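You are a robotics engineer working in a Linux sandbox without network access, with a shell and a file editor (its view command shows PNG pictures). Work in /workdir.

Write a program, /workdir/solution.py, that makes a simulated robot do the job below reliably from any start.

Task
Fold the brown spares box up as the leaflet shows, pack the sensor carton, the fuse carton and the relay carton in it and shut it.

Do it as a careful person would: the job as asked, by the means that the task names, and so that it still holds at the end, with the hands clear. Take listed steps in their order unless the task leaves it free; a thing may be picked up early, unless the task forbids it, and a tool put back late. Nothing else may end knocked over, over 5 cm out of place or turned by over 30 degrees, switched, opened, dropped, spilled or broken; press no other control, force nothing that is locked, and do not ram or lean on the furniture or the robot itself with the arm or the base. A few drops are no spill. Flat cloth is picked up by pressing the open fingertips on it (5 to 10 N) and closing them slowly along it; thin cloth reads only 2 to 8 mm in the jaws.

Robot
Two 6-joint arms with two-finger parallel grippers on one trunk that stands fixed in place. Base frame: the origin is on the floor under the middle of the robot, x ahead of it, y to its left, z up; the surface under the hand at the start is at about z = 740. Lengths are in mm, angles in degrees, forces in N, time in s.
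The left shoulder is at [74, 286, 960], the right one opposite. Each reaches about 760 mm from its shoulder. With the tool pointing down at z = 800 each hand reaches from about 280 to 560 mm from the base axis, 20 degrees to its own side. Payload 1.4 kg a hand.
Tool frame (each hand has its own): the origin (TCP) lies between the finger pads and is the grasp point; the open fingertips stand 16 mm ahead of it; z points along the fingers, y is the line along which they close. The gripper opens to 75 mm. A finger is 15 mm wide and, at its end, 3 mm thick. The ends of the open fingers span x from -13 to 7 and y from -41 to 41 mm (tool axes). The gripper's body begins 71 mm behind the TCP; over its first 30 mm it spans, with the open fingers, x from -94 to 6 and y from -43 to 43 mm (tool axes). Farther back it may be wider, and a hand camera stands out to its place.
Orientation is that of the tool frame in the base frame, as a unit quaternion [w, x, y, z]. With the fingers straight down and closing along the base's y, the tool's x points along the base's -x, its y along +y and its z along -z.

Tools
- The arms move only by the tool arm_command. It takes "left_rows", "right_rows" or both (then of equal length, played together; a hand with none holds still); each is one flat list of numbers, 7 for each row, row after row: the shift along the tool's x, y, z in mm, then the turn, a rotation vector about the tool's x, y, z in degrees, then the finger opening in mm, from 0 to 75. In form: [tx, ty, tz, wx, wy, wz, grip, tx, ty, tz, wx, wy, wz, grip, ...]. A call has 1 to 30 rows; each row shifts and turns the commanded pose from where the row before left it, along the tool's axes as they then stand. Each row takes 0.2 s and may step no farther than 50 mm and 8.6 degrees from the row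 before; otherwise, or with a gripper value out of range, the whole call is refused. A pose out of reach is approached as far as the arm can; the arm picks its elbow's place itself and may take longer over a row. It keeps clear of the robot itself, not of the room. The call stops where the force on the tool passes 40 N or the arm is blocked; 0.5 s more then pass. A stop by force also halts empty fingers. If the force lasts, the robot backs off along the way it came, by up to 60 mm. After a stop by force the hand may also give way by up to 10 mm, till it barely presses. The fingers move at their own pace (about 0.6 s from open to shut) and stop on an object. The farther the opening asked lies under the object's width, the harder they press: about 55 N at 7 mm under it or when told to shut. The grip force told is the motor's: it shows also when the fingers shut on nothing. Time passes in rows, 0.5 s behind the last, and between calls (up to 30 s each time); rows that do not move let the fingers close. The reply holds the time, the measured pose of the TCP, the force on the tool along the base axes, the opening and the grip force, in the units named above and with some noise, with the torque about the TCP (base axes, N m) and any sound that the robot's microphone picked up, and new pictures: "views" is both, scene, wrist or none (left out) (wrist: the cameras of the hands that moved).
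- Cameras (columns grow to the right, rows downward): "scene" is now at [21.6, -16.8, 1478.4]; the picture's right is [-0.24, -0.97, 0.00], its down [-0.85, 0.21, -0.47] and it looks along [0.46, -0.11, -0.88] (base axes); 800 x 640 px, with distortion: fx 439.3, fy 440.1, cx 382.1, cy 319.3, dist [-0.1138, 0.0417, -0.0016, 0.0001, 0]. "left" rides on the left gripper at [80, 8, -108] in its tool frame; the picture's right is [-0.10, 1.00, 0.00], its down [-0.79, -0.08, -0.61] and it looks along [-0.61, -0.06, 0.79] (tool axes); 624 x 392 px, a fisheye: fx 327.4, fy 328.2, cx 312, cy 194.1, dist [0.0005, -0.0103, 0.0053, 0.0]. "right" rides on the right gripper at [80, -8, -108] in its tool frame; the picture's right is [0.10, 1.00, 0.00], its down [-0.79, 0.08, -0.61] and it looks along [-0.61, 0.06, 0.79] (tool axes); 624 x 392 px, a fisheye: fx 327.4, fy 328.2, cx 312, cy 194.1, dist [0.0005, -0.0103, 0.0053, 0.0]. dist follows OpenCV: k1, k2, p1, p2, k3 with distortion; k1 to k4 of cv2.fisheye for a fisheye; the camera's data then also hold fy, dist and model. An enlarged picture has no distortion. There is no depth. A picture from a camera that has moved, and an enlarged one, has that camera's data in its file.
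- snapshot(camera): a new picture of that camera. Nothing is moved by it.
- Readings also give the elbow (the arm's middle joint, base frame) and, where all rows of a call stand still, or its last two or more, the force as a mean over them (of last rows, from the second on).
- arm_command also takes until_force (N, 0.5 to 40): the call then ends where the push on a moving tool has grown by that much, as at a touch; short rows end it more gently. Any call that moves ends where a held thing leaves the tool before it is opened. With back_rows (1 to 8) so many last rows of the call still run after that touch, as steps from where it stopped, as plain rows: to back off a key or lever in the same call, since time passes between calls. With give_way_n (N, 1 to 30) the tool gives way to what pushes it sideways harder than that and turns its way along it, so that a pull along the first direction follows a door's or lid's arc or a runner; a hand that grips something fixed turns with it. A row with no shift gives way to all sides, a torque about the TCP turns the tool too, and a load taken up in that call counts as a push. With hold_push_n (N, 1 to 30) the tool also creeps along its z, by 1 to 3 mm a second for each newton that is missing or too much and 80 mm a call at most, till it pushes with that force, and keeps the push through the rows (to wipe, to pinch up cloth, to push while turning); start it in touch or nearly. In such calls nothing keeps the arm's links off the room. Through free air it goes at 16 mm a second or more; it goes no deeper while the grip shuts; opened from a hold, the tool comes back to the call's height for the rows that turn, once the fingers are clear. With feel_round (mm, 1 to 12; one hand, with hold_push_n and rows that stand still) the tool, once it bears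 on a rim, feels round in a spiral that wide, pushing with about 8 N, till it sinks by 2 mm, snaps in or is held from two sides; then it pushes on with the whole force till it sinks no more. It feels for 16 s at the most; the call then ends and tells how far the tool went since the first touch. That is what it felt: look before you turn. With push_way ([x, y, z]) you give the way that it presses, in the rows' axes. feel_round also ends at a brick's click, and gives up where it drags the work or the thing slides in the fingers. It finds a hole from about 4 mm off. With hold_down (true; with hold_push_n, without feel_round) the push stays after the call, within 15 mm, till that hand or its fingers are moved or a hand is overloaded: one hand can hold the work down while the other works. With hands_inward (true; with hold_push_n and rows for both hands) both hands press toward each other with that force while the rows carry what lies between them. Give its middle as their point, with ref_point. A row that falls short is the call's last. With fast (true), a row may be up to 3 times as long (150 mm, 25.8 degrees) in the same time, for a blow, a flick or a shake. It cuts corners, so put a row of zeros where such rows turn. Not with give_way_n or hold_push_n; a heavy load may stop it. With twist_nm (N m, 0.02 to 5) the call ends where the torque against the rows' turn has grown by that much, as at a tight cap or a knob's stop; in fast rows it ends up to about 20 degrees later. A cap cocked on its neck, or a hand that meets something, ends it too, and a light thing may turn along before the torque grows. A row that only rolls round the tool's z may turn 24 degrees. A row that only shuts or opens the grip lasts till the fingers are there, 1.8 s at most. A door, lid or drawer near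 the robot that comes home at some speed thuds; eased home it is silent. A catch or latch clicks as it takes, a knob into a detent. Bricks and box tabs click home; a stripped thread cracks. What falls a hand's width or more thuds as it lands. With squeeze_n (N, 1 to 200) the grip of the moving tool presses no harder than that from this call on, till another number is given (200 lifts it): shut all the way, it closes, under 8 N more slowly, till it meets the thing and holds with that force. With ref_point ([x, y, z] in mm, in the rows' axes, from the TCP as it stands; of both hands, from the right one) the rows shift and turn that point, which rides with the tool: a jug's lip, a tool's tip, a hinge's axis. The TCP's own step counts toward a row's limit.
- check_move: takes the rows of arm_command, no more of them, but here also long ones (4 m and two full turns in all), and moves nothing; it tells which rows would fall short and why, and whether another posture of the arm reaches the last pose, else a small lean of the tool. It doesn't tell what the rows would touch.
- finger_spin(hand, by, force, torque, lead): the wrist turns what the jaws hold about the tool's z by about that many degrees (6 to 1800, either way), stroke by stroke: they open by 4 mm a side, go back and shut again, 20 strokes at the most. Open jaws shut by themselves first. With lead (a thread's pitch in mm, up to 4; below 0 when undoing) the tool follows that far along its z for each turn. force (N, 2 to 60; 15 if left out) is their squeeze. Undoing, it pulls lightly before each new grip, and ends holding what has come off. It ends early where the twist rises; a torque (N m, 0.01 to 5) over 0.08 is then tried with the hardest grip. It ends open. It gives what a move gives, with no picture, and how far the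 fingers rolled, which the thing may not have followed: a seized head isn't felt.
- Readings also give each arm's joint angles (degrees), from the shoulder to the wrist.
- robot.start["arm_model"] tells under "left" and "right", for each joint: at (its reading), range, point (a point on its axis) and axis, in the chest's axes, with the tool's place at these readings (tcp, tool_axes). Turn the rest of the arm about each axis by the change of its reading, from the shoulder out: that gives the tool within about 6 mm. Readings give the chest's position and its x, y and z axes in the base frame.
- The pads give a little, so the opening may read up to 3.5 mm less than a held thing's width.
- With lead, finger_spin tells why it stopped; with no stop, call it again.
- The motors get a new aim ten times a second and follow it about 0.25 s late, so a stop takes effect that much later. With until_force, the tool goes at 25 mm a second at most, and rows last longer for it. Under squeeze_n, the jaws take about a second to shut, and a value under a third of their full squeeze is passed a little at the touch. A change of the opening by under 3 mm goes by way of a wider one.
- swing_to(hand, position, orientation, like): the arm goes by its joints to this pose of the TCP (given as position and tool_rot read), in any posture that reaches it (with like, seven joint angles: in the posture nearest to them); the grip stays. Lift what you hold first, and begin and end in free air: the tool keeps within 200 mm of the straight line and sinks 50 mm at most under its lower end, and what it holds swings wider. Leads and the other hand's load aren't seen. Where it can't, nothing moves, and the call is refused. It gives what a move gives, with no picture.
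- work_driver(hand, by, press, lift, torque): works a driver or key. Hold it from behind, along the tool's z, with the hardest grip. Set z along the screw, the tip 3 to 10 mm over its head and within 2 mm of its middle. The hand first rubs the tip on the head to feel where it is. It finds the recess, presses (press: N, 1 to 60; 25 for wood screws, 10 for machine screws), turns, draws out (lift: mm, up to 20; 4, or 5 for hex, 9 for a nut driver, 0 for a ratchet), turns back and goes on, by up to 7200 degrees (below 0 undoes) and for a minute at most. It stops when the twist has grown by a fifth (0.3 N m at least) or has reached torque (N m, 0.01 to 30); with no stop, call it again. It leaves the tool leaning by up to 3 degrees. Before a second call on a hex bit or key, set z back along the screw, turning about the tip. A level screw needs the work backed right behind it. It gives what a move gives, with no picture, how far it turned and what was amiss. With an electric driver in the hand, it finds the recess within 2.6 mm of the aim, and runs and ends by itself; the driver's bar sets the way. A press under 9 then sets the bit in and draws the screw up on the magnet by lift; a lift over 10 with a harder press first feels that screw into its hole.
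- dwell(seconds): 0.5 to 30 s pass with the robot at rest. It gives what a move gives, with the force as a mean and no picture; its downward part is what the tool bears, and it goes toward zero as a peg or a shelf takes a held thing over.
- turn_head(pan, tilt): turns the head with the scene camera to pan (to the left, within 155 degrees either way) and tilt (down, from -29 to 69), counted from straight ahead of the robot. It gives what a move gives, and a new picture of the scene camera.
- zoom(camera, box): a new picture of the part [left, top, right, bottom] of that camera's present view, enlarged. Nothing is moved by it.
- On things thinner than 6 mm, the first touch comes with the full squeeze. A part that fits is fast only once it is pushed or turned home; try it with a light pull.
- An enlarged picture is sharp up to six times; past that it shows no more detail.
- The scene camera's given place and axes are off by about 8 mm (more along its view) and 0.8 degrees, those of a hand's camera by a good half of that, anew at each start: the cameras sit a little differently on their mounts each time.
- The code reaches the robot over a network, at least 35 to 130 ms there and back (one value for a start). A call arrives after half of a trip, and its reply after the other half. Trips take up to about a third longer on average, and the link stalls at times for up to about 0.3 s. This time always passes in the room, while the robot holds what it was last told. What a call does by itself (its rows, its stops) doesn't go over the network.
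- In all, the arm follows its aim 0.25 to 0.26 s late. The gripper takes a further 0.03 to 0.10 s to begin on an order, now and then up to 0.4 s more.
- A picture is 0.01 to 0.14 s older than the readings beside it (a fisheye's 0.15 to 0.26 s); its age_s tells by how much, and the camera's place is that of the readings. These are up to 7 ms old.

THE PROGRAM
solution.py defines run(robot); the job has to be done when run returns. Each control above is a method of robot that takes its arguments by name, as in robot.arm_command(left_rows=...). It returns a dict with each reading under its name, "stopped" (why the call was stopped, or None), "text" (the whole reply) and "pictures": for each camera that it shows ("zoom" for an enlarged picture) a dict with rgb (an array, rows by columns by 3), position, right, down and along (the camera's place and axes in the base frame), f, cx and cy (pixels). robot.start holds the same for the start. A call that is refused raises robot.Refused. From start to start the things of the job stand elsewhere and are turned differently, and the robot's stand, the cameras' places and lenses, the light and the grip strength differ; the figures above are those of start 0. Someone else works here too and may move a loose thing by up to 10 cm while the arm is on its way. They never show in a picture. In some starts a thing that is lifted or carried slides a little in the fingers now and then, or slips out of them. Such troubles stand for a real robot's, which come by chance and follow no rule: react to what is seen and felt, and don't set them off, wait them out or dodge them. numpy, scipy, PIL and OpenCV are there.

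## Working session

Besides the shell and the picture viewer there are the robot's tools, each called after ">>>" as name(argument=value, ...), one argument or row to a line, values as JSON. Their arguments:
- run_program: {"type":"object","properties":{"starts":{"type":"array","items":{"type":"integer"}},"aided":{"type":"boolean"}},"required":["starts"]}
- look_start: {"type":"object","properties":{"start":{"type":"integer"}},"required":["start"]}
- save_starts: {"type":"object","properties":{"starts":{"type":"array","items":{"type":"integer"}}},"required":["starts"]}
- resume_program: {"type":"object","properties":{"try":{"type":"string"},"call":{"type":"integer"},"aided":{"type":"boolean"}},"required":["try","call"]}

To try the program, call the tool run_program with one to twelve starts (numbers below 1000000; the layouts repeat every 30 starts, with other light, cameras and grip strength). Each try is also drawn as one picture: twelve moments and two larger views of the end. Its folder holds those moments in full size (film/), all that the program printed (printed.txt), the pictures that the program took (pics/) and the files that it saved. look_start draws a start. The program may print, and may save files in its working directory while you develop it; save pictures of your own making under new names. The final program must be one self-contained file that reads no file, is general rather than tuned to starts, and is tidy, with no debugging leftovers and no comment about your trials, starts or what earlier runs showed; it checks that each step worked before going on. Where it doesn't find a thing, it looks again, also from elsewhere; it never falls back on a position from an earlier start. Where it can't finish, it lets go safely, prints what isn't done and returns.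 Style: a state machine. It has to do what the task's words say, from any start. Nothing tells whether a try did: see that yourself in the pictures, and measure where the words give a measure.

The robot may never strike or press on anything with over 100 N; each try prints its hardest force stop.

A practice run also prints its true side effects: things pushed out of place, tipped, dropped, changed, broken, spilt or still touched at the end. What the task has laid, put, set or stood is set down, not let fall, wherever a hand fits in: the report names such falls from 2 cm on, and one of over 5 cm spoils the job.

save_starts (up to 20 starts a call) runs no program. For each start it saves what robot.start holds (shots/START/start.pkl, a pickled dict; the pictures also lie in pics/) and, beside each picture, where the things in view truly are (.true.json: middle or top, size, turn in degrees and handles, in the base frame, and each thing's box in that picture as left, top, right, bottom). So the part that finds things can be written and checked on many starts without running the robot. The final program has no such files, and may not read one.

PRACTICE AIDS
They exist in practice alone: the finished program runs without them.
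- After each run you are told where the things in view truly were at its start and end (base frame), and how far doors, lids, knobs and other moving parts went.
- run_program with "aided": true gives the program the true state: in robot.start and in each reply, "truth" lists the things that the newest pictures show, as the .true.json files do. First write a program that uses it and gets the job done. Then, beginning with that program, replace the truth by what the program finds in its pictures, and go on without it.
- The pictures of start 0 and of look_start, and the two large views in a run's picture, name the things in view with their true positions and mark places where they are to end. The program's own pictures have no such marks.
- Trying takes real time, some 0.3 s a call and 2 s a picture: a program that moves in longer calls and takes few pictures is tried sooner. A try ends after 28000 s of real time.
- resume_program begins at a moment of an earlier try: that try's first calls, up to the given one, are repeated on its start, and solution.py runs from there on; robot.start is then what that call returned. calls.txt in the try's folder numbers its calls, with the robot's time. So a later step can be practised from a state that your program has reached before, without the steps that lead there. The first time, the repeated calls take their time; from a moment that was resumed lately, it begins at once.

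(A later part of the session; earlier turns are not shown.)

```bash
cd /workdir && cat p1.py p2.py
```

```text
"""Fold the spares box, pack the three cartons in it and shut it.

A state machine works through the leaflet. Each state tests its goal on a
model of the box that is fitted to the head camera's picture, acts if the goal
is not met, and is tested again. Lengths are in mm, angles in degrees, forces
in N. The box frame lies on the table under the middle of the box's floor,
with x to the right and y toward the lid.
"""
import re
from collections import Counter, namedtuple
from enum import Enum

import cv2
import numpy as np
from scipy.ndimage import uniform_filter1d
from scipy.optimize import least_squares


# ---------------------------------------------------------------- geometry

X, Y, Z = np.eye(3)
RIGHT, LEFT = 1, -1
BACK, FRONT = 1, -1
SIDES = (RIGHT, LEFT)
TABLE = 740.0


class Trouble(Exception):
    """A step could not be carried out as planned."""


def cos_sin(angle):
    return np.cos(np.radians(angle)), np.sin(np.radians(angle))


def heading(angle):
    return np.array([*cos_sin(angle), 0.0])


def wrap(angle, period=360):
    return (angle + period / 2) % period - period / 2


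def span(start, end, step):
    """Even steps from just after start up to end."""
    count = max(1, int(np.ceil(abs(end - start) / step)))
    return np.linspace(start, end, count + 1)[1:]


def turn(axis, angle=1.0):
    return cv2.Rodrigues(np.radians(np.asarray(axis, float) * angle))[0]


def turn_vector(rotation):
    return np.degrees(cv2.Rodrigues(rotation)[0].ravel())


def frame(axes=np.eye(3), origin=(0, 0, 0)):
    result = np.eye(4)
    result[:3, :3], result[:3, 3] = axes, origin
    return result


def apply(transform, points):
    return np.asarray(points, float) @ transform[:3, :3].T + transform[:3, 3]


def twist(values):
    """The transform of three shifts and a rotation vector."""
    return frame(turn(values[3:]), values[:3])


def about(point, axis, angle=1.0):
    rotation = turn(axis, angle)
    return frame(rotation, point - rotation @ point)


def on_table(place):
    """The frame at (x, y, yaw); at yaw 0 its y points away from the robot."""
    return frame(turn(Z, place[2] - 90), (place[0], place[1], TABLE))


# ------------------------------------------------------ the box and cartons

CARD = 3.0
HALF_WIDTH, HALF_DEPTH = 101.5, 71.5
SIDE_EDGE = 139.8
LID_HINGE, LID_LENGTH, LID_HALF_WIDTH, FLAP_LENGTH = 109.8, 132.9, 97.0, 30.3
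WALL_TOP = 41.0

Panel = namedtuple('Panel', 'parent hinge outward outline')


def both_halves(points):
    return points + [(-x, y) for x, y in reversed(points)]


def make_panels():
    panels = {
        'floor': Panel(None, (0, 0), 0, both_halves([(101.5, -71.5), (101.5, 71.5)])),
        'front': Panel('floor', (0, -71.5), 270, both_halves([(102.5, -109.7), (102.5, -71.5)])),
        'top': Panel('front', (0, -109.7), 270, both_halves([(98.5, -116.4), (98.5, -109.7)])),
        'inner': Panel('top', (0, -116.4), 270, both_halves([(96, -153), (98.5, -116.4)])),
        'back': Panel('floor', (0, 71.5), 90, both_halves([(101, 71.5), (101, 109.8)])),
        'lid': Panel('back', (0, 109.8), 90, both_halves([(97, 109.8), (97, 242.7)])),
        'flap': Panel('lid', (0, 242.7), 90, both_halves([(91.5, 242.7), (80.5, 273)])),
    }
    for side in SIDES:
        def mirrored(*points):
            return [(x * side, y) for x, y in points]
        wall, outward = ('side', side), 90 - 90 * side
        panels[wall] = Panel('floor', (101.5 * side, 0), outward, mirrored(
            (101.5, -68.2), (139.8, -68.2), (139.8, 68.2), (101.5, 68.2)))
        panels['ear', side, FRONT] = Panel(wall, (0, -68.2), 270, mirrored(
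            (104.5, -68.2), (138.2, -68.2), (138.2, -96.5), (128.5, -116.5), (104.5, -116.5)))
        panels['ear', side, BACK] = Panel(wall, (0, 68.2), 90, mirrored(
            (104.5, 68.2), (138.2, 68.2), (138.2, 94), (128.5, 114), (104.5, 114)))
        panels['wing', side] = Panel('lid', (97 * side, 0), outward, mirrored(
            (97, 236), (127, 224.5), (127, 148), (119, 133), (108, 121), (97, 116)))
    return panels


PANELS = make_panels()

# The right half of the flat blank's outline, as clockwise runs of cut edge.
OUTLINE = (
    ((0, 273), (80.5, 273), (91.5, 243)),
    ((98, 236), (127, 224.5), (127, 148), (119, 133), (110, 122.5), (103, 118)),
    ((128.5, 114), (138.2, 94), (138.2, 70)),
    ((139.8, 68), (139.8, -68)),
    ((138.2, -70), (138.2, -96.5), (128.5, -116.5), (105.5, -116.5)),
    ((98.5, -120), (96, -152.5), (74, -152.5)),
    ((70, -155.5), (41, -155.5)),
    ((37, -152.5), (0, -152.5)),
)

# Width, length and height of each carton.
CARTONS = {'relay': (42, 60, 26), 'fuse': (40, 70, 20), 'sensor': (45, 85, 24)}


def slab(outline, height):
    return np.array([(x, y, z) for x, y in outline for z in (0, height)], float)


SLABS = {name: slab(panel.outline, CARD) for name, panel in PANELS.items()}


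def carton_corners(name):
    width, length, height = CARTONS[name]
    return slab(both_halves([(width / 2, -length / 2), (width / 2, length / 2)]), height)


def panel_frames(angles, floor=np.eye(4)):
    """Where each panel of the flat blank has gone with these hinge angles."""
    frames = {None: floor}
    for name, panel in PANELS.items():
        frames[name] = frames[panel.parent]
        if angles.get(name):
            hinge = np.array([*panel.hinge, CARD / 2])
            frames[name] = frames[name] @ about(hinge, heading(panel.outward - 90), angles[name])
    return frames


class Box(dict):
    """The box's place ('x', 'y', 'yaw') and the angle at each panel's hinge."""

    @classmethod
    def flat(cls):
        return cls(dict.fromkeys(['x', 'y', 'yaw', *PANELS], 0.0))

    def changed(self, changes):
        return Box({**self, **changes})

    def moved(self, place):
        return self.changed(dict(zip(('x', 'y', 'yaw'), place)))

    @property
    def place(self):
        return np.array([self['x'], self['y'], wrap(self['yaw'])])

    @property
    def frame(self):
        return on_table(self.place)

    def solids(self, tilt=np.eye(4)):
        frames = panel_frames(self, self.frame @ tilt)
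        return [apply(frames[name], corners) for name, corners in SLABS.items()]


# -------------------------------------------------------------------- arms

TIP = 16.0
WRIST_TO_TIP = np.array([44.0, 0.0, 166.3 + TIP])
UPPER_ARM, FOREARM, WRIST = np.array([0, 0, 264.0]), np.array([245, 0, 60.0]), 74.0
JOINT_LOW = np.array([-145, -85, 24, -86, -86, -115])
JOINT_HIGH = np.array([145, 115, 172, 86, 86, 115])
JOINT_STIFFNESS = np.array([85, 85, 90, 25, 22, 10])
JOINT_FRICTION = np.array([0.4, 1.0, 0.85, 0.9, 0.85, 0.85])
JOINT_DROOP = np.array([0, 0.2, 0, 0.2, 0, 0])
MAX_JOINT_LEAD, MAX_TOOL_LEAD = 9.0, 128.0
# The hand's outermost corners, from the fingertips.
HAND_CORNERS = np.array([(x, y * side, z) for side in SIDES
                         for x, y, z in ((86, 14, -138), (-94, 43, -88), (6, 43, -88), (0, 24, 0))])
BODY_SLACK, HOLDING = 12.0, 6.0

# A way point: the middle of the fingertips, the tool's axes, the opening, and
# the force that the fingertips are to exert there.
Way = namedtuple('Way', 'tip axes grip push', defaults=(0, (0, 0, 0)))
STILL = Way(None, None, None, None)
Row = namedtuple('Row', 'numbers way')


def pointing(face, lean=0, toward=None):
    """Tool axes with the fingers down and the gripper's body toward heading
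    `face`; the fingertips lean by `lean` toward heading `toward`."""
    toward = face if toward is None else toward
    return turn(heading(toward - 90), lean) @ turn(Z, face) @ np.diag([-1.0, 1, -1])


def touching(point, axes, grip, spot, push=(0, 0, 0)):
    """The way point that brings `spot` of the hand (tool axes) to `point`."""
    return Way(np.asarray(point, float) - axes @ spot, axes, grip, push)


def mirror(way, side):
    """A way point of the right hand, as the hand on `side` would do it."""
    if side == RIGHT:
        return way
    flip = np.diag([-1.0, 1, 1])
    return Way(None if way.tip is None else flip @ way.tip,
               None if way.axes is None else flip @ way.axes @ np.diag([1.0, -1, 1]),
               way.grip, None if way.push is None else flip @ way.push)


def carried(way, transform):
    """The way point after the frame it is given in has been moved."""
    rotation = transform[:3, :3]
    return Way(None if way.tip is None else apply(transform, way.tip),
               None if way.axes is None else rotation @ way.axes,
               way.grip, None if way.push is None else rotation @ way.push)


def body_gap(pose):
    """How far a hand at this pose stays ahead of the robot's own body."""
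    x, _, z = apply(pose, HAND_CORNERS).T
    return (x - np.interp(z, [900, 1020], [185, 140])).min()


class Arm:
    """One arm: its kinematics, its calibration and the pose it was last given."""

    def __init__(self, side, reply):
        self.name = 'right' if side == RIGHT else 'left'
        self.shoulder = np.array([60.0, -300.0 * side, 960.0])
        self.joint_error, self.base_error = np.zeros(6), np.zeros(3)
        self.given_mount = np.linalg.inv(self.reading(reply)) @ camera_frame(reply['pictures'][self.name])
        self.mount = self.given_mount
        self.way = Way(None, None, reply[self.name + '_grip_width'])
        self.restart(reply)

    def reading(self, reply):
        """The frame of the fingertips as the motors tell it."""
        w, *vector = reply[self.name + '_tool_rot']
        size = np.linalg.norm(vector)
        axes = turn(np.array(vector) / size, 2 * np.degrees(np.arctan2(size, w)))
        return frame(axes, reply[self.name + '_position'] + TIP * axes[:, 2])

    def true_pose(self, reply):
        pose = self.forward(self.inverse(self.reading(reply)) + self.joint_error)[0]
        pose[:3, 3] += self.base_error
        return pose

    def restart(self, reply):
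        """Take up the plan from where the arm has come to rest."""
        self.aim = self.reading(reply)
        self.drift = np.zeros(6)
        self.settle(reply)

    def settle(self, reply):
        pose = self.true_pose(reply)
        self.way = Way(pose[:3, 3], pose[:3, :3], self.way.grip, np.zeros(3))
        self.joints = self.inverse(self.reading(reply))

    def forward(self, joints):
        """The fingertips' frame, and its shift (mm) and turn per radian of each joint."""
        links = (20 * X, UPPER_ARM, FOREARM, WRIST * X, 0 * X, 0 * X)
        axes, point, pivots = np.eye(3), self.shoulder, []
        for axis, angle, link in zip((Z, Y, Y, Y, Z, X), joints - [0, 0, 90, 0, 0, 0], links):
            pivots.append((axes @ axis, point))
            axes = axes @ turn(axis, angle)
            point = point + axes @ link
        axes = axes @ turn(Y, 90)
        tip = point + axes @ WRIST_TO_TIP
        turns, points = map(np.array, zip(*pivots))
        return frame(axes, tip), np.hstack([np.cross(turns, tip - points), turns]).T

    def inverse(self, pose):
        wrist = pose[:3, 3] - pose[:3, :3] @ WRIST_TO_TIP - self.shoulder
        yaw = np.arctan2(wrist[1], wrist[0])
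        hand = turn(Z, -np.degrees(yaw)) @ pose[:3, :3] @ turn(Y, -90)
        pitch = np.pi / 2 - np.arctan2(hand[0, 0], -hand[2, 0])
        swing, roll = np.arcsin(hand[1, 0]), np.arctan2(-hand[1, 2], hand[1, 1])
        out = np.hypot(*wrist[:2]) - 20 - WRIST * np.cos(pitch)
        up = wrist[2] + WRIST * np.sin(pitch)
        upper, fore, reach = UPPER_ARM[2], np.linalg.norm(FOREARM), np.hypot(out, up)

        def corner(a, b, opposite):
            return np.arccos(np.clip((a * a + b * b - opposite ** 2) / (2 * a * b), -1, 1))

        lift = np.arctan2(out, up) - corner(upper, reach, fore)
        elbow = np.pi + np.arctan2(FOREARM[2], FOREARM[0]) - corner(upper, fore, reach)
        return np.degrees([yaw, lift, elbow, pitch + np.pi / 2 - lift - elbow, swing, roll])

    def joints_for(self, tip, axes):
        """The readings that put the fingertips truly there, or None if out of reach."""
        joints = self.inverse(frame(axes, tip - self.base_error)) - self.joint_error
        if (joints < JOINT_LOW).any() or (joints > JOINT_HIGH).any():
            return None
        return joints if body_gap(self.forward(joints)[0]) > -BODY_SLACK else None

    def nearest_joints(self, tip, axes, most=60):
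        """Like joints_for, but the tool leans by up to `most` to get there."""
        across = np.cross(tip - self.shoulder, Z)
        across /= np.linalg.norm(across)
        for lean in sorted(range(-most, most + 1), key=abs):
            joints = self.joints_for(tip, turn(across, lean) @ axes)
            if joints is not None:
                return joints
        return None

    def resolve(self, way):
        """Fill in what a way point leaves as it is."""
        return Way(*(old if new is None else new for old, new in zip(self.way, way)))

    def aim_for(self, way):
        """The pose to command so that the soft joints reach `way` and exert its push."""
        joints = self.nearest_joints(way.tip, way.axes)
        if joints is None:
            raise Trouble(f'the {self.name} hand cannot reach {np.round(way.tip)}')
        self.drift = np.clip(self.drift + (joints - self.joints) / 0.12, -1, 1)
        self.way, self.joints = way, joints
        lever = self.forward(joints)[1][:3]
        lead = lever.T @ way.push / 1000 / JOINT_STIFFNESS
        excess = max(1, np.linalg.norm(lever @ lead) / MAX_TOOL_LEAD,
                     np.degrees(np.abs(lead).max()) / MAX_JOINT_LEAD)
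        joints = joints + np.degrees(lead) / excess + JOINT_FRICTION * self.drift - JOINT_DROOP
        pose = self.forward(np.clip(joints, JOINT_LOW - 2, JOINT_HIGH + 2))[0]
        return frame(origin=max(0, -body_gap(pose)) * X) @ pose

    def step_to(self, pose):
        """The shift of the TCP (base axes) and the turn (tool axes) from the last aim."""
        shift = apply(pose, -TIP * Z) - apply(self.aim, -TIP * Z)
        return shift, turn_vector(self.aim[:3, :3].T @ pose[:3, :3])

    def rows_needed(self, pose):
        shift, rotation = self.step_to(pose)
        return 1 + int(max(np.linalg.norm(shift) / 49.5, np.linalg.norm(rotation) / 8.5))

    def rows_to(self, pose, count):
        shift, rotation = self.step_to(pose)
        axes, self.aim = self.aim[:3, :3], pose
        return [Row([*(axes @ turn(rotation, row / count)).T @ shift / count,
                     *rotation / count, np.clip(self.way.grip, 0, 75)], self.way) for row in range(count)]


class Hands:
    """Moves both arms along way points."""

    ROW_SHIFT, ROW_TURN, ROW_PUSH, ROWS_PER_CALL = 25.0, 6.0, 8.0, 30

    def __init__(self, robot):
        self.robot, self.reply = robot, robot.start
        self.arms = {side: Arm(side, robot.start) for side in SIDES}
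        self.clicks = 0
        self.laden = None
        self.astray = set()

    def plan(self, paths):
        rows = {side: [] for side in paths}
        for index in range(max(map(len, paths.values()))):
            legs, count = {}, 1
            for side, path in paths.items():
                start = self.arms[side].way
                end = self.arms[side].resolve(path[min(index, len(path) - 1)])
                rotation = turn_vector(start.axes.T @ end.axes)
                legs[side] = start, end, rotation
                count = max(count, np.linalg.norm(end.tip - start.tip) / self.ROW_SHIFT,
                            np.linalg.norm(rotation) / self.ROW_TURN,
                            np.linalg.norm(end.push - start.push) / self.ROW_PUSH)
            for part in span(0, count, 1) / count:
                aims = {side: self.arms[side].aim_for(Way(
                    start.tip + (end.tip - start.tip) * part, start.axes @ turn(rotation, part),
                    start.grip + (end.grip - start.grip) * part,
                    start.push + (end.push - start.push) * part))
                    for side, (start, end, rotation) in legs.items()}
                needed = max(self.arms[side].rows_needed(aim) for side, aim in aims.items())
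                for side, aim in aims.items():
                    rows[side] += self.arms[side].rows_to(aim, needed)
        return rows

    def follow(self, paths, work=np.eye(4), persist=True, **options):
        """Play each hand's way points, given in the frame `work`, side by side. A jolt
        may stop a hand that is pressing on purpose; the rest is then tried once more."""
        paths = {side: [carried(way, work) for way in path] for side, path in paths.items() if path}
        paths = {**{side: [STILL] for side, arm in self.arms.items() if arm.way.push.any()}, **paths}
        before = {side: dict(vars(self.arms[side])) for side in paths}
        try:
            rows = self.plan(paths)
        except Trouble:
            for side in paths:
                vars(self.arms[side]).update(before[side])
            raise
        total = max(map(len, rows.values()))
        for first in range(0, total, self.ROWS_PER_CALL):
            last = first + self.ROWS_PER_CALL
            stop = self.send({side: rows[side][first:last] for side in rows}, options if last >= total else {})
            if not stop:
                continue
            jolt = re.search(r'row (\d+).*the force', stop)
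            if persist and jolt:
                rest = {side: [row.way for row in rows[side][first + int(jolt[1]) - 1:]] for side in rows}
                if any(np.linalg.norm(path[0].push) > 8 for path in rest.values() if path):
                    return self.follow(rest, persist=False, **options)
            raise Trouble(stop)
        if self.astray:
            raise Trouble('a hand fell short of its way')
        return None

    def send(self, rows, options):
        """Play these rows; returns why they were stopped, if they were."""
        lists = {self.arms[side].name + '_rows': np.ravel([row.numbers for row in rows[side]]).tolist()
                 for side in rows}
        try:
            self.reply = self.robot.arm_command(**lists, **options)
        except self.robot.Refused as refusal:
            self.astray.update(rows)
            stop = str(refusal)
        else:
            self.clicks += (self.reply.get('heard') or '').count('click')
            self.astray.update(side for side in rows
                               if f'{self.arms[side].name} hand out of reach' in self.reply['text'])
            stop = self.reply['stopped']
        for side, arm in self.arms.items():
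            if stop and (side in rows or arm.name in stop):
                arm.restart(self.reply)
        return stop

    def player(self, work, side=RIGHT):
        """A function that plays paths written for the right hand leading and the
        left one helping; with side LEFT it plays their mirror image."""
        def play(lead=(), helper=(), **options):
            self.follow({side: [mirror(way, side) for way in lead],
                         -side: [mirror(way, side) for way in helper]}, work, **options)
        return play

    def both(self, path, work, **options):
        """The right hand follows the path and the left one its mirror image."""
        self.player(work)(path, [mirror(way, LEFT) for way in path], **options)

    def wait(self, seconds):
        self.reply = self.robot.dwell(seconds=seconds)

    def squeeze(self, side):
        return self.reply[self.arms[side].name + '_gripper_force']

    def resume_aim(self, arm):
        """Give the arm its aim outright, after rows that it could not follow."""
        rotation = np.radians(turn_vector(arm.aim[:3, :3]))
        half = np.linalg.norm(rotation) / 2
        try:
            self.reply = self.robot.swing_to(
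                hand=arm.name, position=apply(arm.aim, -TIP * Z).tolist(),
                orientation=np.r_[np.cos(half), rotation * np.sin(half) / (2 * half)].tolist(),
                like=self.reply[arm.name + '_joint angles'])
        except self.robot.Refused:
            arm.restart(self.reply)

    def let_go(self):
        """Set down what is carried, stop pushing, open the fingers and draw them clear."""
        astray, self.astray = self.astray, set()
        if self.laden:
            tip, axes, grip, _ = self.arms[self.laden].way
            side, self.laden = self.laden, None
            if self.squeeze(side) > HOLDING:
                self.follow({side: [Way((*tip[:2], z), axes, grip) for z in span(tip[2], TABLE, 6)]})
        paths = {}
        for side, arm in self.arms.items():
            tip, axes, grip, _ = arm.way
            wide, back = min(75, grip + 20), tip - 40 * axes[:, 2]
            paths[side] = [Way(tip, axes, grip), Way(tip, axes, wide), STILL, Way(back, axes, wide),
                           Way((*back[:2], np.clip(back[2], TABLE + 110, TABLE + 220)), axes, wide)]
        self.follow(paths)
        for side in astray:
            self.resume_aim(self.arms[side])
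```

```bash
cd /workdir && cat p5.py
```

```text
# ------------------------------------------------------------ folding moves
# Each is written for the right hand leading, in the box frame unless it says otherwise.

HOLDER = pointing(90, 28, 0)
BLANK_MIDDLE = 58 * Y
ROLLED = {'front': 90, 'top': 90, 'inner': 90,
          **{key: 90 for side in SIDES for key in (('side', side), ('ear', side, FRONT))}}


def press(point, axes, force, top):
    """Come down on a point from `top` above it and press on it."""
    return ([Way(point + z * Z, axes) for z in (top, 14, 8, 3, 0)]
            + [Way(point, axes, 0, -push * Z) for push in (min(4, force), force)])


def lift_off(point, axes, top):
    return [Way(point, axes), Way(point + top * Z, axes)]


def pinch(point, axes, shut=0):
    """Come down astride a wall and grip it."""
    return ([Way(point + z * Z, axes, 40) for z in (70, 25, 0)]
            + [STILL, Way(point, axes, 20), Way(point, axes, shut), STILL])


def unpinch(point, axes, shut=0, top=70):
    return [Way(point, axes, shut), STILL, Way(point, axes, shut + 30), STILL,
            Way(point + top * Z, axes, shut + 30)]


def through(keys, steps):
    """Rows of numbers that run through the keys, changing by less than `steps` each."""
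    keys = np.array(keys, float)
    return [row for start, end in zip(keys, keys[1:])
            for row in np.linspace(start, end, int(np.abs((end - start) / steps).max()) + 2)[1:]]


def plan_slide(scene, goal):
    """The blank's frames on a way to `goal` that keeps clear of other things,
    as far as one stroke of the hands can turn it."""
    start, angle = scene.box.place, wrap(goal[2] - scene.box['yaw'])
    first, last = (apply(on_table(place), BLANK_MIDDLE) for place in (start, goal))
    room = scene.room([carton_solid(*item) for item in scene.cartons.items()])

    def frames(detour, end=1.0, count=16):
        return [on_table((*(first + (last - first) * part + 4 * part * (1 - part) * detour)[:2],
                          start[2] + angle * part)) @ frame(origin=-BLANK_MIDDLE)
                for part in np.linspace(0, end, count)]

    def cost(detour):
        lacks = [max(0, 25 - least(room, apply(step, EDGE_POINTS)),
                     scene.front + 80 - apply(step, BLANK_MIDDLE)[0]) for step in frames(detour)]
        return 2 * sum(lacks) + np.linalg.norm(detour)

    detour = min((np.array([x, y, 0]) for x in range(-80, 41, 20) for y in range(-80, 81, 20)), key=cost)
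    share = 1 / max(1, abs(angle) / 100)
    length = np.linalg.norm(last - first) + 3 * np.linalg.norm(detour)
    return frames(detour, share, 3 + int(share * max(length / 12, abs(angle) / 5))), angle * share


def slide_blank(hands, scene, goal):
    """Drag the flat blank toward `goal` with a fingertip of each hand; returns where to."""
    steps, angle = plan_slide(scene, goal)
    along = np.clip(apply(np.linalg.inv(steps[len(steps) // 2]), (420, 0, TABLE))[1], -25, 15)
    across = steps[0][:3, :3].T @ heading(-90 - angle / 2)
    drag = np.interp(abs(angle), [5, 30], [4.5, 6])
    down, slide, up = {}, {}, {}
    for side in SIDES:
        axes = pointing(0, 15, 40 * side)
        track = [apply(step, along * Y + 110 * side * across + CARD * Z) for step in steps]
        ways = [(end - start) / (np.linalg.norm(end - start) + 0.2) for start, end in zip(track, track[1:])]
        down[side] = press(track[0], axes, 9, 70)
        slide[side] = [Way(point + 12 * way, axes, 0, drag * way - 9 * Z) for point, way in zip(track[1:], ways)]
        up[side] = [Way(track[-1], axes, 0, -9 * Z)] + lift_off(track[-1], axes, 60)
    for paths in (down, slide, up):
        hands.follow(paths)
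    return (*steps[-1][:2, 3], scene.box['yaw'] + angle)


def view_blank(hands, box, attempt):
    """Pictures of the flat blank from both hands in two working postures."""
    replies = []
    for point, axes in (((136, 88, 40), pointing(85, 14, 135)), ((110, 7, 40), pointing(90, 33, 180))):
        path = [Way(point + (z + 12 * attempt) * Z, axes, 75) for z in (45, 15, 0)]
        hands.both(path + [STILL, STILL], box.frame, views='wrist')
        replies.append(hands.reply)
    return replies


def crease_by_edge(hands, scene, side, grip, lean, force):
    """Hold the other side flat and raise the whole blank by friction on this side's edge."""
    play = hands.player(scene.box.frame, side)
    hold, axes = np.array([-120, 35, CARD]), turn(Y, lean) @ turn(X, 2) @ pointing(90)

    def pad(x, z, inward=0, down=0):
        return touching((x, 35, z), axes, grip, -grip / 2 * Y, (-inward, 0, -down))

    def arc(angle, push=force, radius=237):
        (cos, sin), lift = cos_sin(angle), min(angle / 5, 2)
        return pad(radius * cos - HALF_WIDTH, radius * sin, push * cos + lift * sin, push * sin - lift * cos)

    play([pad(SIDE_EDGE + 14, z) for z in (40, 15, 8, 3, 0)]
         + [pad(SIDE_EDGE + x, 0, push, 6) for x, push in
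            ((13, 0), (9, 1), (4, 2), (0, 3), (-3, 8), (-4, 12), (-4, force))],
         [Way(hold + z * Z, HOLDER) for z in (37, 12, 0)]
         + [Way(hold, HOLDER, 0, (push, 0, -26)) for push in (0, 5)])
    play([pad(SIDE_EDGE - 4, 0, force, down) for down in span(6, 0, 1)]
         + [arc(angle) for angle in [*span(0, 3, 0.5), *span(3, 17, 0.8), *span(17, 42, 1)]])
    raised = scene.is_tilted(side)
    descent = [arc(angle) for angle in span(42, 4, 2)] + [arc(3, 6), arc(3, 0, 250)] if raised else []
    play(descent + [pad(SIDE_EDGE + 10, 60)], [STILL] * (len(descent) - 2) + lift_off(hold, HOLDER, 40))
    return raised


def crease_from_below(hands, scene, side):
    """Hold the other side flat and raise the whole blank with a finger under this side."""
    play = hands.player(scene.box.frame, side)
    hold, axes = np.array([-120, 35, CARD]), pointing(90, 35, 180)

    def arc(angle):
        cos, sin = cos_sin(angle)
        return Way((226 * cos - HALF_WIDTH, 35, 226 * sin), axes)

    play(press((155, 35, 0), axes, 4, 30), press(hold, HOLDER, 20, 30))
    play([Way((x, 35, 0), axes, 0, -4 * Z) for x in span(155, 124, 5)]
         + [arc(angle) for angle in [0, *span(0, 6, 1), *span(6, 42, 2.5)]])
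    raised = scene.is_tilted(side)
    descent = [arc(angle) for angle in span(42, 3, 4)]
    play(descent + [Way((150, 35, 8), axes), Way((160, 35, 40), axes)],
         [STILL] * len(descent) + lift_off(hold, HOLDER, 40))
    return raised


def raise_side(hands, box, side):
    """Slip a finger under a side and bend it so far over that it springs back upright."""
    play = hands.player(box.frame, side)
    hold, flat = np.array([-15, 10, CARD]), pointing(90, 50, 180)

    def arc(angle, inward, onward):
        cos, sin = cos_sin(angle)
        return Way((HALF_WIDTH + 29 * cos + 3 * sin, 10, max(0, 1.5 + 29 * sin - 3 * cos)),
                   pointing(90, np.interp(angle, [20, 100], [50, 33]), 180), 0,
                   (-inward * cos - onward * sin, 0, onward * cos - inward * sin))

    play(press((155, 10, 0), flat, 3, 40), press(hold, HOLDER, 25, 60))
    play([Way((x, 10, 0), flat, 0, -3 * Z) for x in span(155, 132, 4)]
         + [Way((132, 10, 0), flat, 0, (-push, 0, -2)) for push in span(0, 5, 1)]
         + [arc(angle, np.interp(angle, [20, 70], [5, 0]), np.interp(angle, [4, 25], [0, 6]))
            for angle in span(0, 70, 4)])
    play([arc(angle, 0, np.interp(angle, [90, 160], [7, 20])) for angle in span(70, 160, 6)])
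    hands.wait(6)
    play([arc(angle, 0, np.interp(angle, [90, 160], [0, 11])) for angle in span(160, 70, 14)]
         + [Way((130, 10, 70), None)])
    play(helper=lift_off(hold, HOLDER, 70))


def fold_ears(hands, box, side, ends, attempt):
    """Sweep ears inward with a rising fingertip, far enough that they stay square."""
    play = hands.player(box.frame, side)
    hold = np.array([-35, 20, CARD])
    play([Way((135, 60, 80), pointing(85, 14, 135))], press(hold, HOLDER, 22, 70))
    for end in ends:
        axes, spot, top = ((pointing(85, 14, 135), 5 * X, 156) if end == BACK
                           else (pointing(225, 4, 135), -4 * X, 152))

        def arc(angle, z=None):
            (cos, sin), radius = cos_sin(angle), np.interp(angle, [0, 150], [38, 31])
            point = (105 - radius * sin + 5 * cos, end * (68.2 + radius * cos + 5 * sin),
                     z or np.interp(angle, [40, 150], [10, 25]))
            return touching(point, axes, 0, spot)

        start, top = min(box['ear', side, end] - 25, 30), top + 4 * attempt
        play([arc(start, 65), arc(start, 30), arc(start)]
             + [arc(angle) for angle in span(start, top, 9)] + [STILL] * 8)
        play([arc(angle) for angle in span(top, 60, 18)] + [arc(60, 65)])
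    play([Way((130, 0, 90), pointing(120))], lift_off(hold, HOLDER, 70))


def crease_wall(hands, box, end, angle, goal):
    """Hold the front or back wall flat, tip the tray over it by a side, and set it at `goal`."""
    play = hands.player(box.frame)
    wall, axes = np.array([HALF_WIDTH, 9 - 9 * end, 18]), pointing(90, 8 + 16 * end)
    hold, holder = np.array([-15, 94 * end - 3, CARD]), turn(X, 2 + 6 * end) @ pointing(0, 36)

    def tipped(by):
        return carried(Way(wall, axes, 0, -Z * min(by / 4, 5) * (end == BACK)),
                       about(np.array([0, HALF_DEPTH * end, CARD / 2]), -end * X, by))

    play(pinch(wall, axes), press(hold, holder, 24, 70))
    play([tipped(by) for by in span(0, angle, 3)] + [STILL] * 5)
    play(helper=lift_off(hold, holder, 20) + [Way((-70, 110 * end, 40), holder),
                                              Way((-140, 120 * end, 90), pointing(50, 20, 0))])
    play([tipped(by) for by in span(angle, 0, 4)])
    hands.follow({RIGHT: unpinch(wall, axes)}, on_table(goal))


def square_sides(hands, box, attempt):
    """Nudge both sides inward past upright."""
    axes, inner = pointing(90, 25, 180), 100 - 3 * attempt
    hands.both([Way((128, -25, 75), axes)] + [Way((x, -25, 28), axes) for x in span(130, inner, 5)]
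               + [Way((inner, -25, 28), axes, 0, -push * X) for push in span(0, 4, 1)] + [STILL] * 8
               + [Way((125, -25, z), axes) for z in (28, 80)], box.frame)


def roll_front(hands, box, goal):
    """Push the front wall up, roll the inner wall over the ears with the opening
    jaws, squeeze the two together and set the box at `goal`."""
    play = hands.player(box.frame)
    hold, holder = np.array([-35, 12, CARD]), pointing(90, 28, 10)
    axes, wall = turn(Y, 18) @ pointing(180, 2, 90), np.array([35, -68, 14])
    low = np.clip(84 * cos_sin(box['front'])[1] - 19, 3, 18)

    def path(*keys):
        return [touching((35, y, z), axes, grip, -grip / 2 * Y, (0, onward, -down))
                for y, z, grip, onward, down in through(keys, 3.5)]

    play([Way((35, -166, z), axes) for z in (90, low)], press(hold, holder, 22, 70))
    play(path((-166, low, 0, 0, 0), (-140, low + 2, 0, 0, 0), (-128, 28, 0, 2, 0), (-112, 43, 0, 3, 0),
              (-95, 56, 0, 3, 0), (-73, 65, 0, 3, 0)))
    play(path((-73, 67, 0, 3, 0), (-63, 68, 12, 8, 1), (-54, 66, 24, 9, 4), (-45, 60, 36, 7, 8),
              (-40, 52, 48, 3, 11), (-39, 44, 48, 0, 12)))
    play(path((-39, 44, 48, 0, 12), (-41, 36, 48, -2, 12), (-46, 28, 48, -4, 13)),
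         [Way(hold, holder, 0, -push * Z) for push in (19, 15)])
    play(path((-46, 28, 48, -4, 13), (-50, 21, 40, -5, 14), (-54, 15, 26, -5, 14)))
    play(path((-54, 15, 26, -5, 14), (-63, 14, 10, 0, 6)) + [Way(wall, axes, 0, -6 * Z)] * 4)
    play(helper=lift_off(hold, holder, 70) + [Way((-150, 20, 90), holder)])
    hands.follow({RIGHT: [Way(wall, axes)] + unpinch(wall, axes, 6)}, on_table(goal))


def seat_tabs(hands, box, attempt):
    """Press on top of the front wall so that its tabs snap into the floor; if
    that has failed, first squeeze the inner wall into line."""
    x = (0, 0, 50, -50)[attempt % 4]
    if attempt:
        wall, axes = np.array([x, -68, 10]), pointing(180, 12)
        hands.follow({RIGHT: pinch(wall, axes) + [STILL] * 4 + unpinch(wall, axes, 6)}, box.frame)
    point, axes = np.array([x, -69, WALL_TOP]), pointing(90, 10, 180)
    hands.follow({RIGHT: press(point, axes, 25, 50) + [STILL] * 6 + lift_off(point, axes, 50)}, box.frame)


def bend_lid_tab(play, y, hold_x, pitch, strength):
    """Hold the lid down and bend the tab whose hinge lies at x = 97 up and over."""
    hold, holder = np.array([hold_x, y - 8, CARD]), turn(X, pitch / 2) @ pointing(90, 44, 0)

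    def finger(x, z, lean=52, inward=0, up=0):
        axes = turn(X, np.interp(lean, [-25, 30], [pitch, 5])) @ pointing(90, lean, 180)
        return Way((x, y, z), axes, 0, strength * np.array([-inward, 0, up]))

    def path(*keys):
        return [finger(*row) for row in through(keys, [3, 3, 6, 1, 1.5])]

    play([finger(150, 80), finger(150, 20)] + [finger(x, 9) for x in span(150, 112, 8)]
         + [finger(111, z) for z in (6, 3, 0)] + [finger(111, 0, 52, 2, -3)],
         [Way(hold + z * Z, holder) for z in (90, 60)])
    play(helper=[Way(hold + z * Z, holder, 0, -push * Z) for z, push in (
        (42, 0), (33, 0), (25, 0), (19, 2), (13, 5), (7, 8), (3, 11), (0, 14), (0, 18), (0, 22), (0, 28))])
    play(path((111, 0, 52, 2, -3), (113, 7, 52, 5, 4), (111, 15, 50, 8, 5), (106, 17, 42, 10, 3)),
         [Way(hold, holder, 0, (12 * (strength - 1) * part, 0, -28)) for part in span(0, 1, 0.08)])
    play(path((106, 17, 42, 10, 3), (100, 9, 12, 11, 0)) + [STILL] * 4)
    play([finger(104, 10, 12, 4), finger(135, 15, 12), finger(140, 90, 12)])
    play(helper=[Way(hold + z * Z, holder) for z in (0, 12, 27, 90)] + [Way((-130, y - 60, 100), holder)])


def flatten_wing(hands, box, side, attempt):
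    """Stand one finger on the lid and close the other over the raised wing."""
    play = hands.player(box.frame, side)

    def jaws(z, grip, lean=-3, inward=0, down=0):
        axes = turn(X, np.interp(lean, [-25, 30], [24, 5])) @ pointing(90, lean, 180)
        return touching((51, 188, z), axes, grip, grip / 2 * Y, (-inward, 0, -down))

    def closing(grip):
        return jaws(3, grip, np.interp(grip, [26, 34, 42, 52, 68, 75], [-7, -18, -23, -21, -5, -3]),
                    np.interp(grip, [28, 40, 55, 72], [2, 7, 7, 2]), 28)

    play([jaws(z, 75) for z in (95, 50, 40, 30, 22, 16, 11, 7, 3)] + [jaws(3, 75, down=push) for push in (4, 28)])
    play([closing(grip) for grip in span(75, 47, 3.2)])
    play([closing(grip) for grip in span(47, 24, 3.2)])
    hands.wait(4 + 4 * attempt)
    play([jaws(3, 28, -10, down=14), jaws(3, 40, -17, down=8), jaws(3, 60, -15)]
         + [jaws(z, 75, -12) for z in (5, 20, 35, 90)])


def carry_by_side(hands, box, goal):
    """The left hand takes the box by its left side and sets it at `goal`."""
    wall, axes = np.array([-HALF_WIDTH, -15, 18]), turn(X, 8) @ pointing(90)
    hands.follow({LEFT: pinch(wall, axes)}, box.frame)
    hands.follow({LEFT: [Way(wall + 3 * Z, axes)] + unpinch(wall, axes)}, on_table(goal))


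def carry_by_front(hands, box, goal):
    """The right hand takes the box by its front wall and slides it to `goal`."""
    wall, axes = np.array([0, -68, 18]), pointing(180, 12)
    hands.follow({RIGHT: [Way(wall + 190 * Z, axes, 40)] + pinch(wall, axes, 2)}, box.frame)
    hands.follow({RIGHT: unpinch(wall, axes, 2, 190)}, on_table(goal))


def sideways(box, shift=0):
    """The box frame turned so that x points toward the lid."""
    return box.frame @ frame(turn(Z, 90), shift * Y)


def lid_point(angle, along, outside, back=None):
    """In the sideways frame, a point by the lid when that has turned by `angle` in all."""
    back = min(angle, 90) if back is None else back
    lid = panel_frames({'back': back, 'lid': angle - back})['lid']
    _, y, z = apply(lid, (0, LID_HINGE + along, CARD / 2 - outside))
    return np.array([y, 0, z])


def raise_lid(hands, box):
    """Lift the lid from below until the back wall stands against the ears."""
    play = hands.player(sideways(box))
    hold = np.array([-12, -20, CARD])

    def under(angle, push=2.5):
        cos, sin = cos_sin(angle)
        return Way(lid_point(angle, np.interp(angle, [20, 70], [120, 105]), 3),
                   pointing(90, np.interp(angle, [30, 120], [62, 20]), 180), 0,
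                   np.array([-sin, 0, cos]) * push * (angle >= 14))

    play([Way(point, under(0).axes) for point in ((290, 0, 90), (285, 0, 22), (260, 0, 18))] + [under(7)],
         press(hold, HOLDER, 24, 80))
    play([under(angle) for angle in span(7, 108, 3)] + [STILL] * 15)
    play([under(angle, 0) for angle in span(108, 50, 8)] + [Way((240, 0, 150), None)])
    play(helper=lift_off(hold, HOLDER, 70))


def lower_lid(hands, box):
    """Hook the gripper's sloping edge behind the lid and bring it down to the front wall."""
    play = hands.player(sideways(box))
    start, backstop = box['back'] + box['lid'], pointing(90, 35, 0)

    def hook(angle, above=0):
        lean = np.interp(angle, [70, 115, 140, 156], [-8, 2, 18, 44])
        cos, sin = cos_sin(min(48 + lean, 180 - angle))
        part = np.interp(angle, [start, max(118, start + 20)], [0, 1])
        edge = lid_point(angle, LID_LENGTH, 2, box['back'] + (90 - box['back']) * part)
        tip = edge + np.interp(angle, [130, 156], [45, 68]) * np.array([cos, 0, -sin]) + (4, 0, above)
        return Way(tip, pointing(np.interp(angle, [140, 156], [180, 100]), lean, 180), 0,
                   -4 * part * np.array([sin, 0, cos]))

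    play([hook(start, above) for above in (65, 30, 10)],
         [Way((-100, 0, 70), backstop)] + press((-80, 0, 0), backstop, 12, 30))
    play([hook(angle) for angle in span(start, 156, 3)])


def tuck_flap(hands, box, attempt):
    """The left hand takes the lid over with one finger and steers the flap behind
    the front wall with the other, while the right hand backs the box."""
    play = hands.player(sideways(box))
    stop, backstop = np.array([74, -6, 0]), pointing(90, 18, 180)
    rest, tucked, force = np.clip(box['flap'], 25, 65), TUCK['lf'] + 3 * attempt, TUCK['f'] + attempt

    def astride(angle, flap, reach=40, inward=0, down=3, above=0, wider=0):
        """One fingertip on the lid, the other `reach` down the outside of the flap."""
        (cos, sin), lever = cos_sin(flap), min(reach, FLAP_LENGTH)
        on_lid = lid_point(angle, 100, 2)
        gap = on_lid - lid_point(angle, LID_LENGTH + lever * cos + 1.5 * sin, 1.5 * cos - lever * sin)
        overhang = np.arcsin((reach - lever) / np.linalg.norm(gap))
        grip = np.linalg.norm(gap) * np.cos(overhang) + wider
        axes = pointing(90, np.degrees(np.arctan2(gap[2], gap[0]) + overhang), 0)
        return touching(on_lid + above * Z, axes, grip, -grip / 2 * Y, (inward, 0, -down))

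    def steer(*keys):
        rows = through(keys, [1, 4, 1.5, 1.5, 2])
        play([Way(stop, backstop, 0, (-row[3], 0, -20)) for row in rows], [astride(*row) for row in rows])

    play(helper=[Way((-82, 0, 2), None), Way((-125, 0, 40), None), Way((-115, 0, 115), pointing(90, 15, 0))]
         + [astride(157, rest, 40, 0, down, above, 14) for above, down in ((40, 0), (15, 0), (7, 1), (0, 2))])
    play([Way((45, 0, 85), None)]
         + [Way(stop + (x, 0, z), backstop) for x, z in ((30, 70), (24, 20), (16, 6), (8, 5), (0, 4), (0, 0))]
         + [Way(stop, backstop, 0, -20 * Z)],
         [STILL] * 4 + [astride(157, rest, 40, 0, 2, 0, wider) for wider in (10, 5, 0)])
    steer((157, rest, 40, 0, 2), (157, 75, 38, 0.8 * force, 3), (158, tucked - 6, 35, force, 3))
    steer((158, tucked - 6, 35, force, 3), (161, tucked, 21, 1.35 * force, 4))
    steer((161, tucked, 21, 1.35 * force, 4), (171, tucked, 21, 1.35 * force, 5))
    steer((171, tucked, 21, 1.35 * force, 5), (174, 94, 14, 0.6 * force, 7), (174, 70, 14, 0, 8))
    play(helper=[lid_press(angle, push) for angle, push in ((174, 8), (177, 10), (180, 12))] + [STILL] * 2)
    play([Way(stop + (x, 0, z), backstop) for x, z in ((0, 0), (8, 4), (40, 60))])
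    play(helper=[lid_press(180, 0, above) for above in (0, 10, 30, 60)])


TUCK = {'lf': 105, 'f': 11}


def lid_press(angle, push, above=0):
    return touching(lid_point(angle, 104, 2) + above * Z, pointing(90, -8, 0), 40, -20 * Y, -push * Z)


def press_lid_home(hands, box):
    """Push down a lid whose flap is already behind the front wall."""
    start = box['back'] + box['lid']
    path = ([lid_press(start, 0, above) for above in (60, 20, 8, 0)]
            + [lid_press(start + (180 - start) * part, 18 * part) for part in span(0, 1, 0.15)] + [STILL] * 4
            + [lid_press(180, 0, above) for above in (0, 10, 30, 60)])
    hands.follow({LEFT: path}, sideways(box))
```

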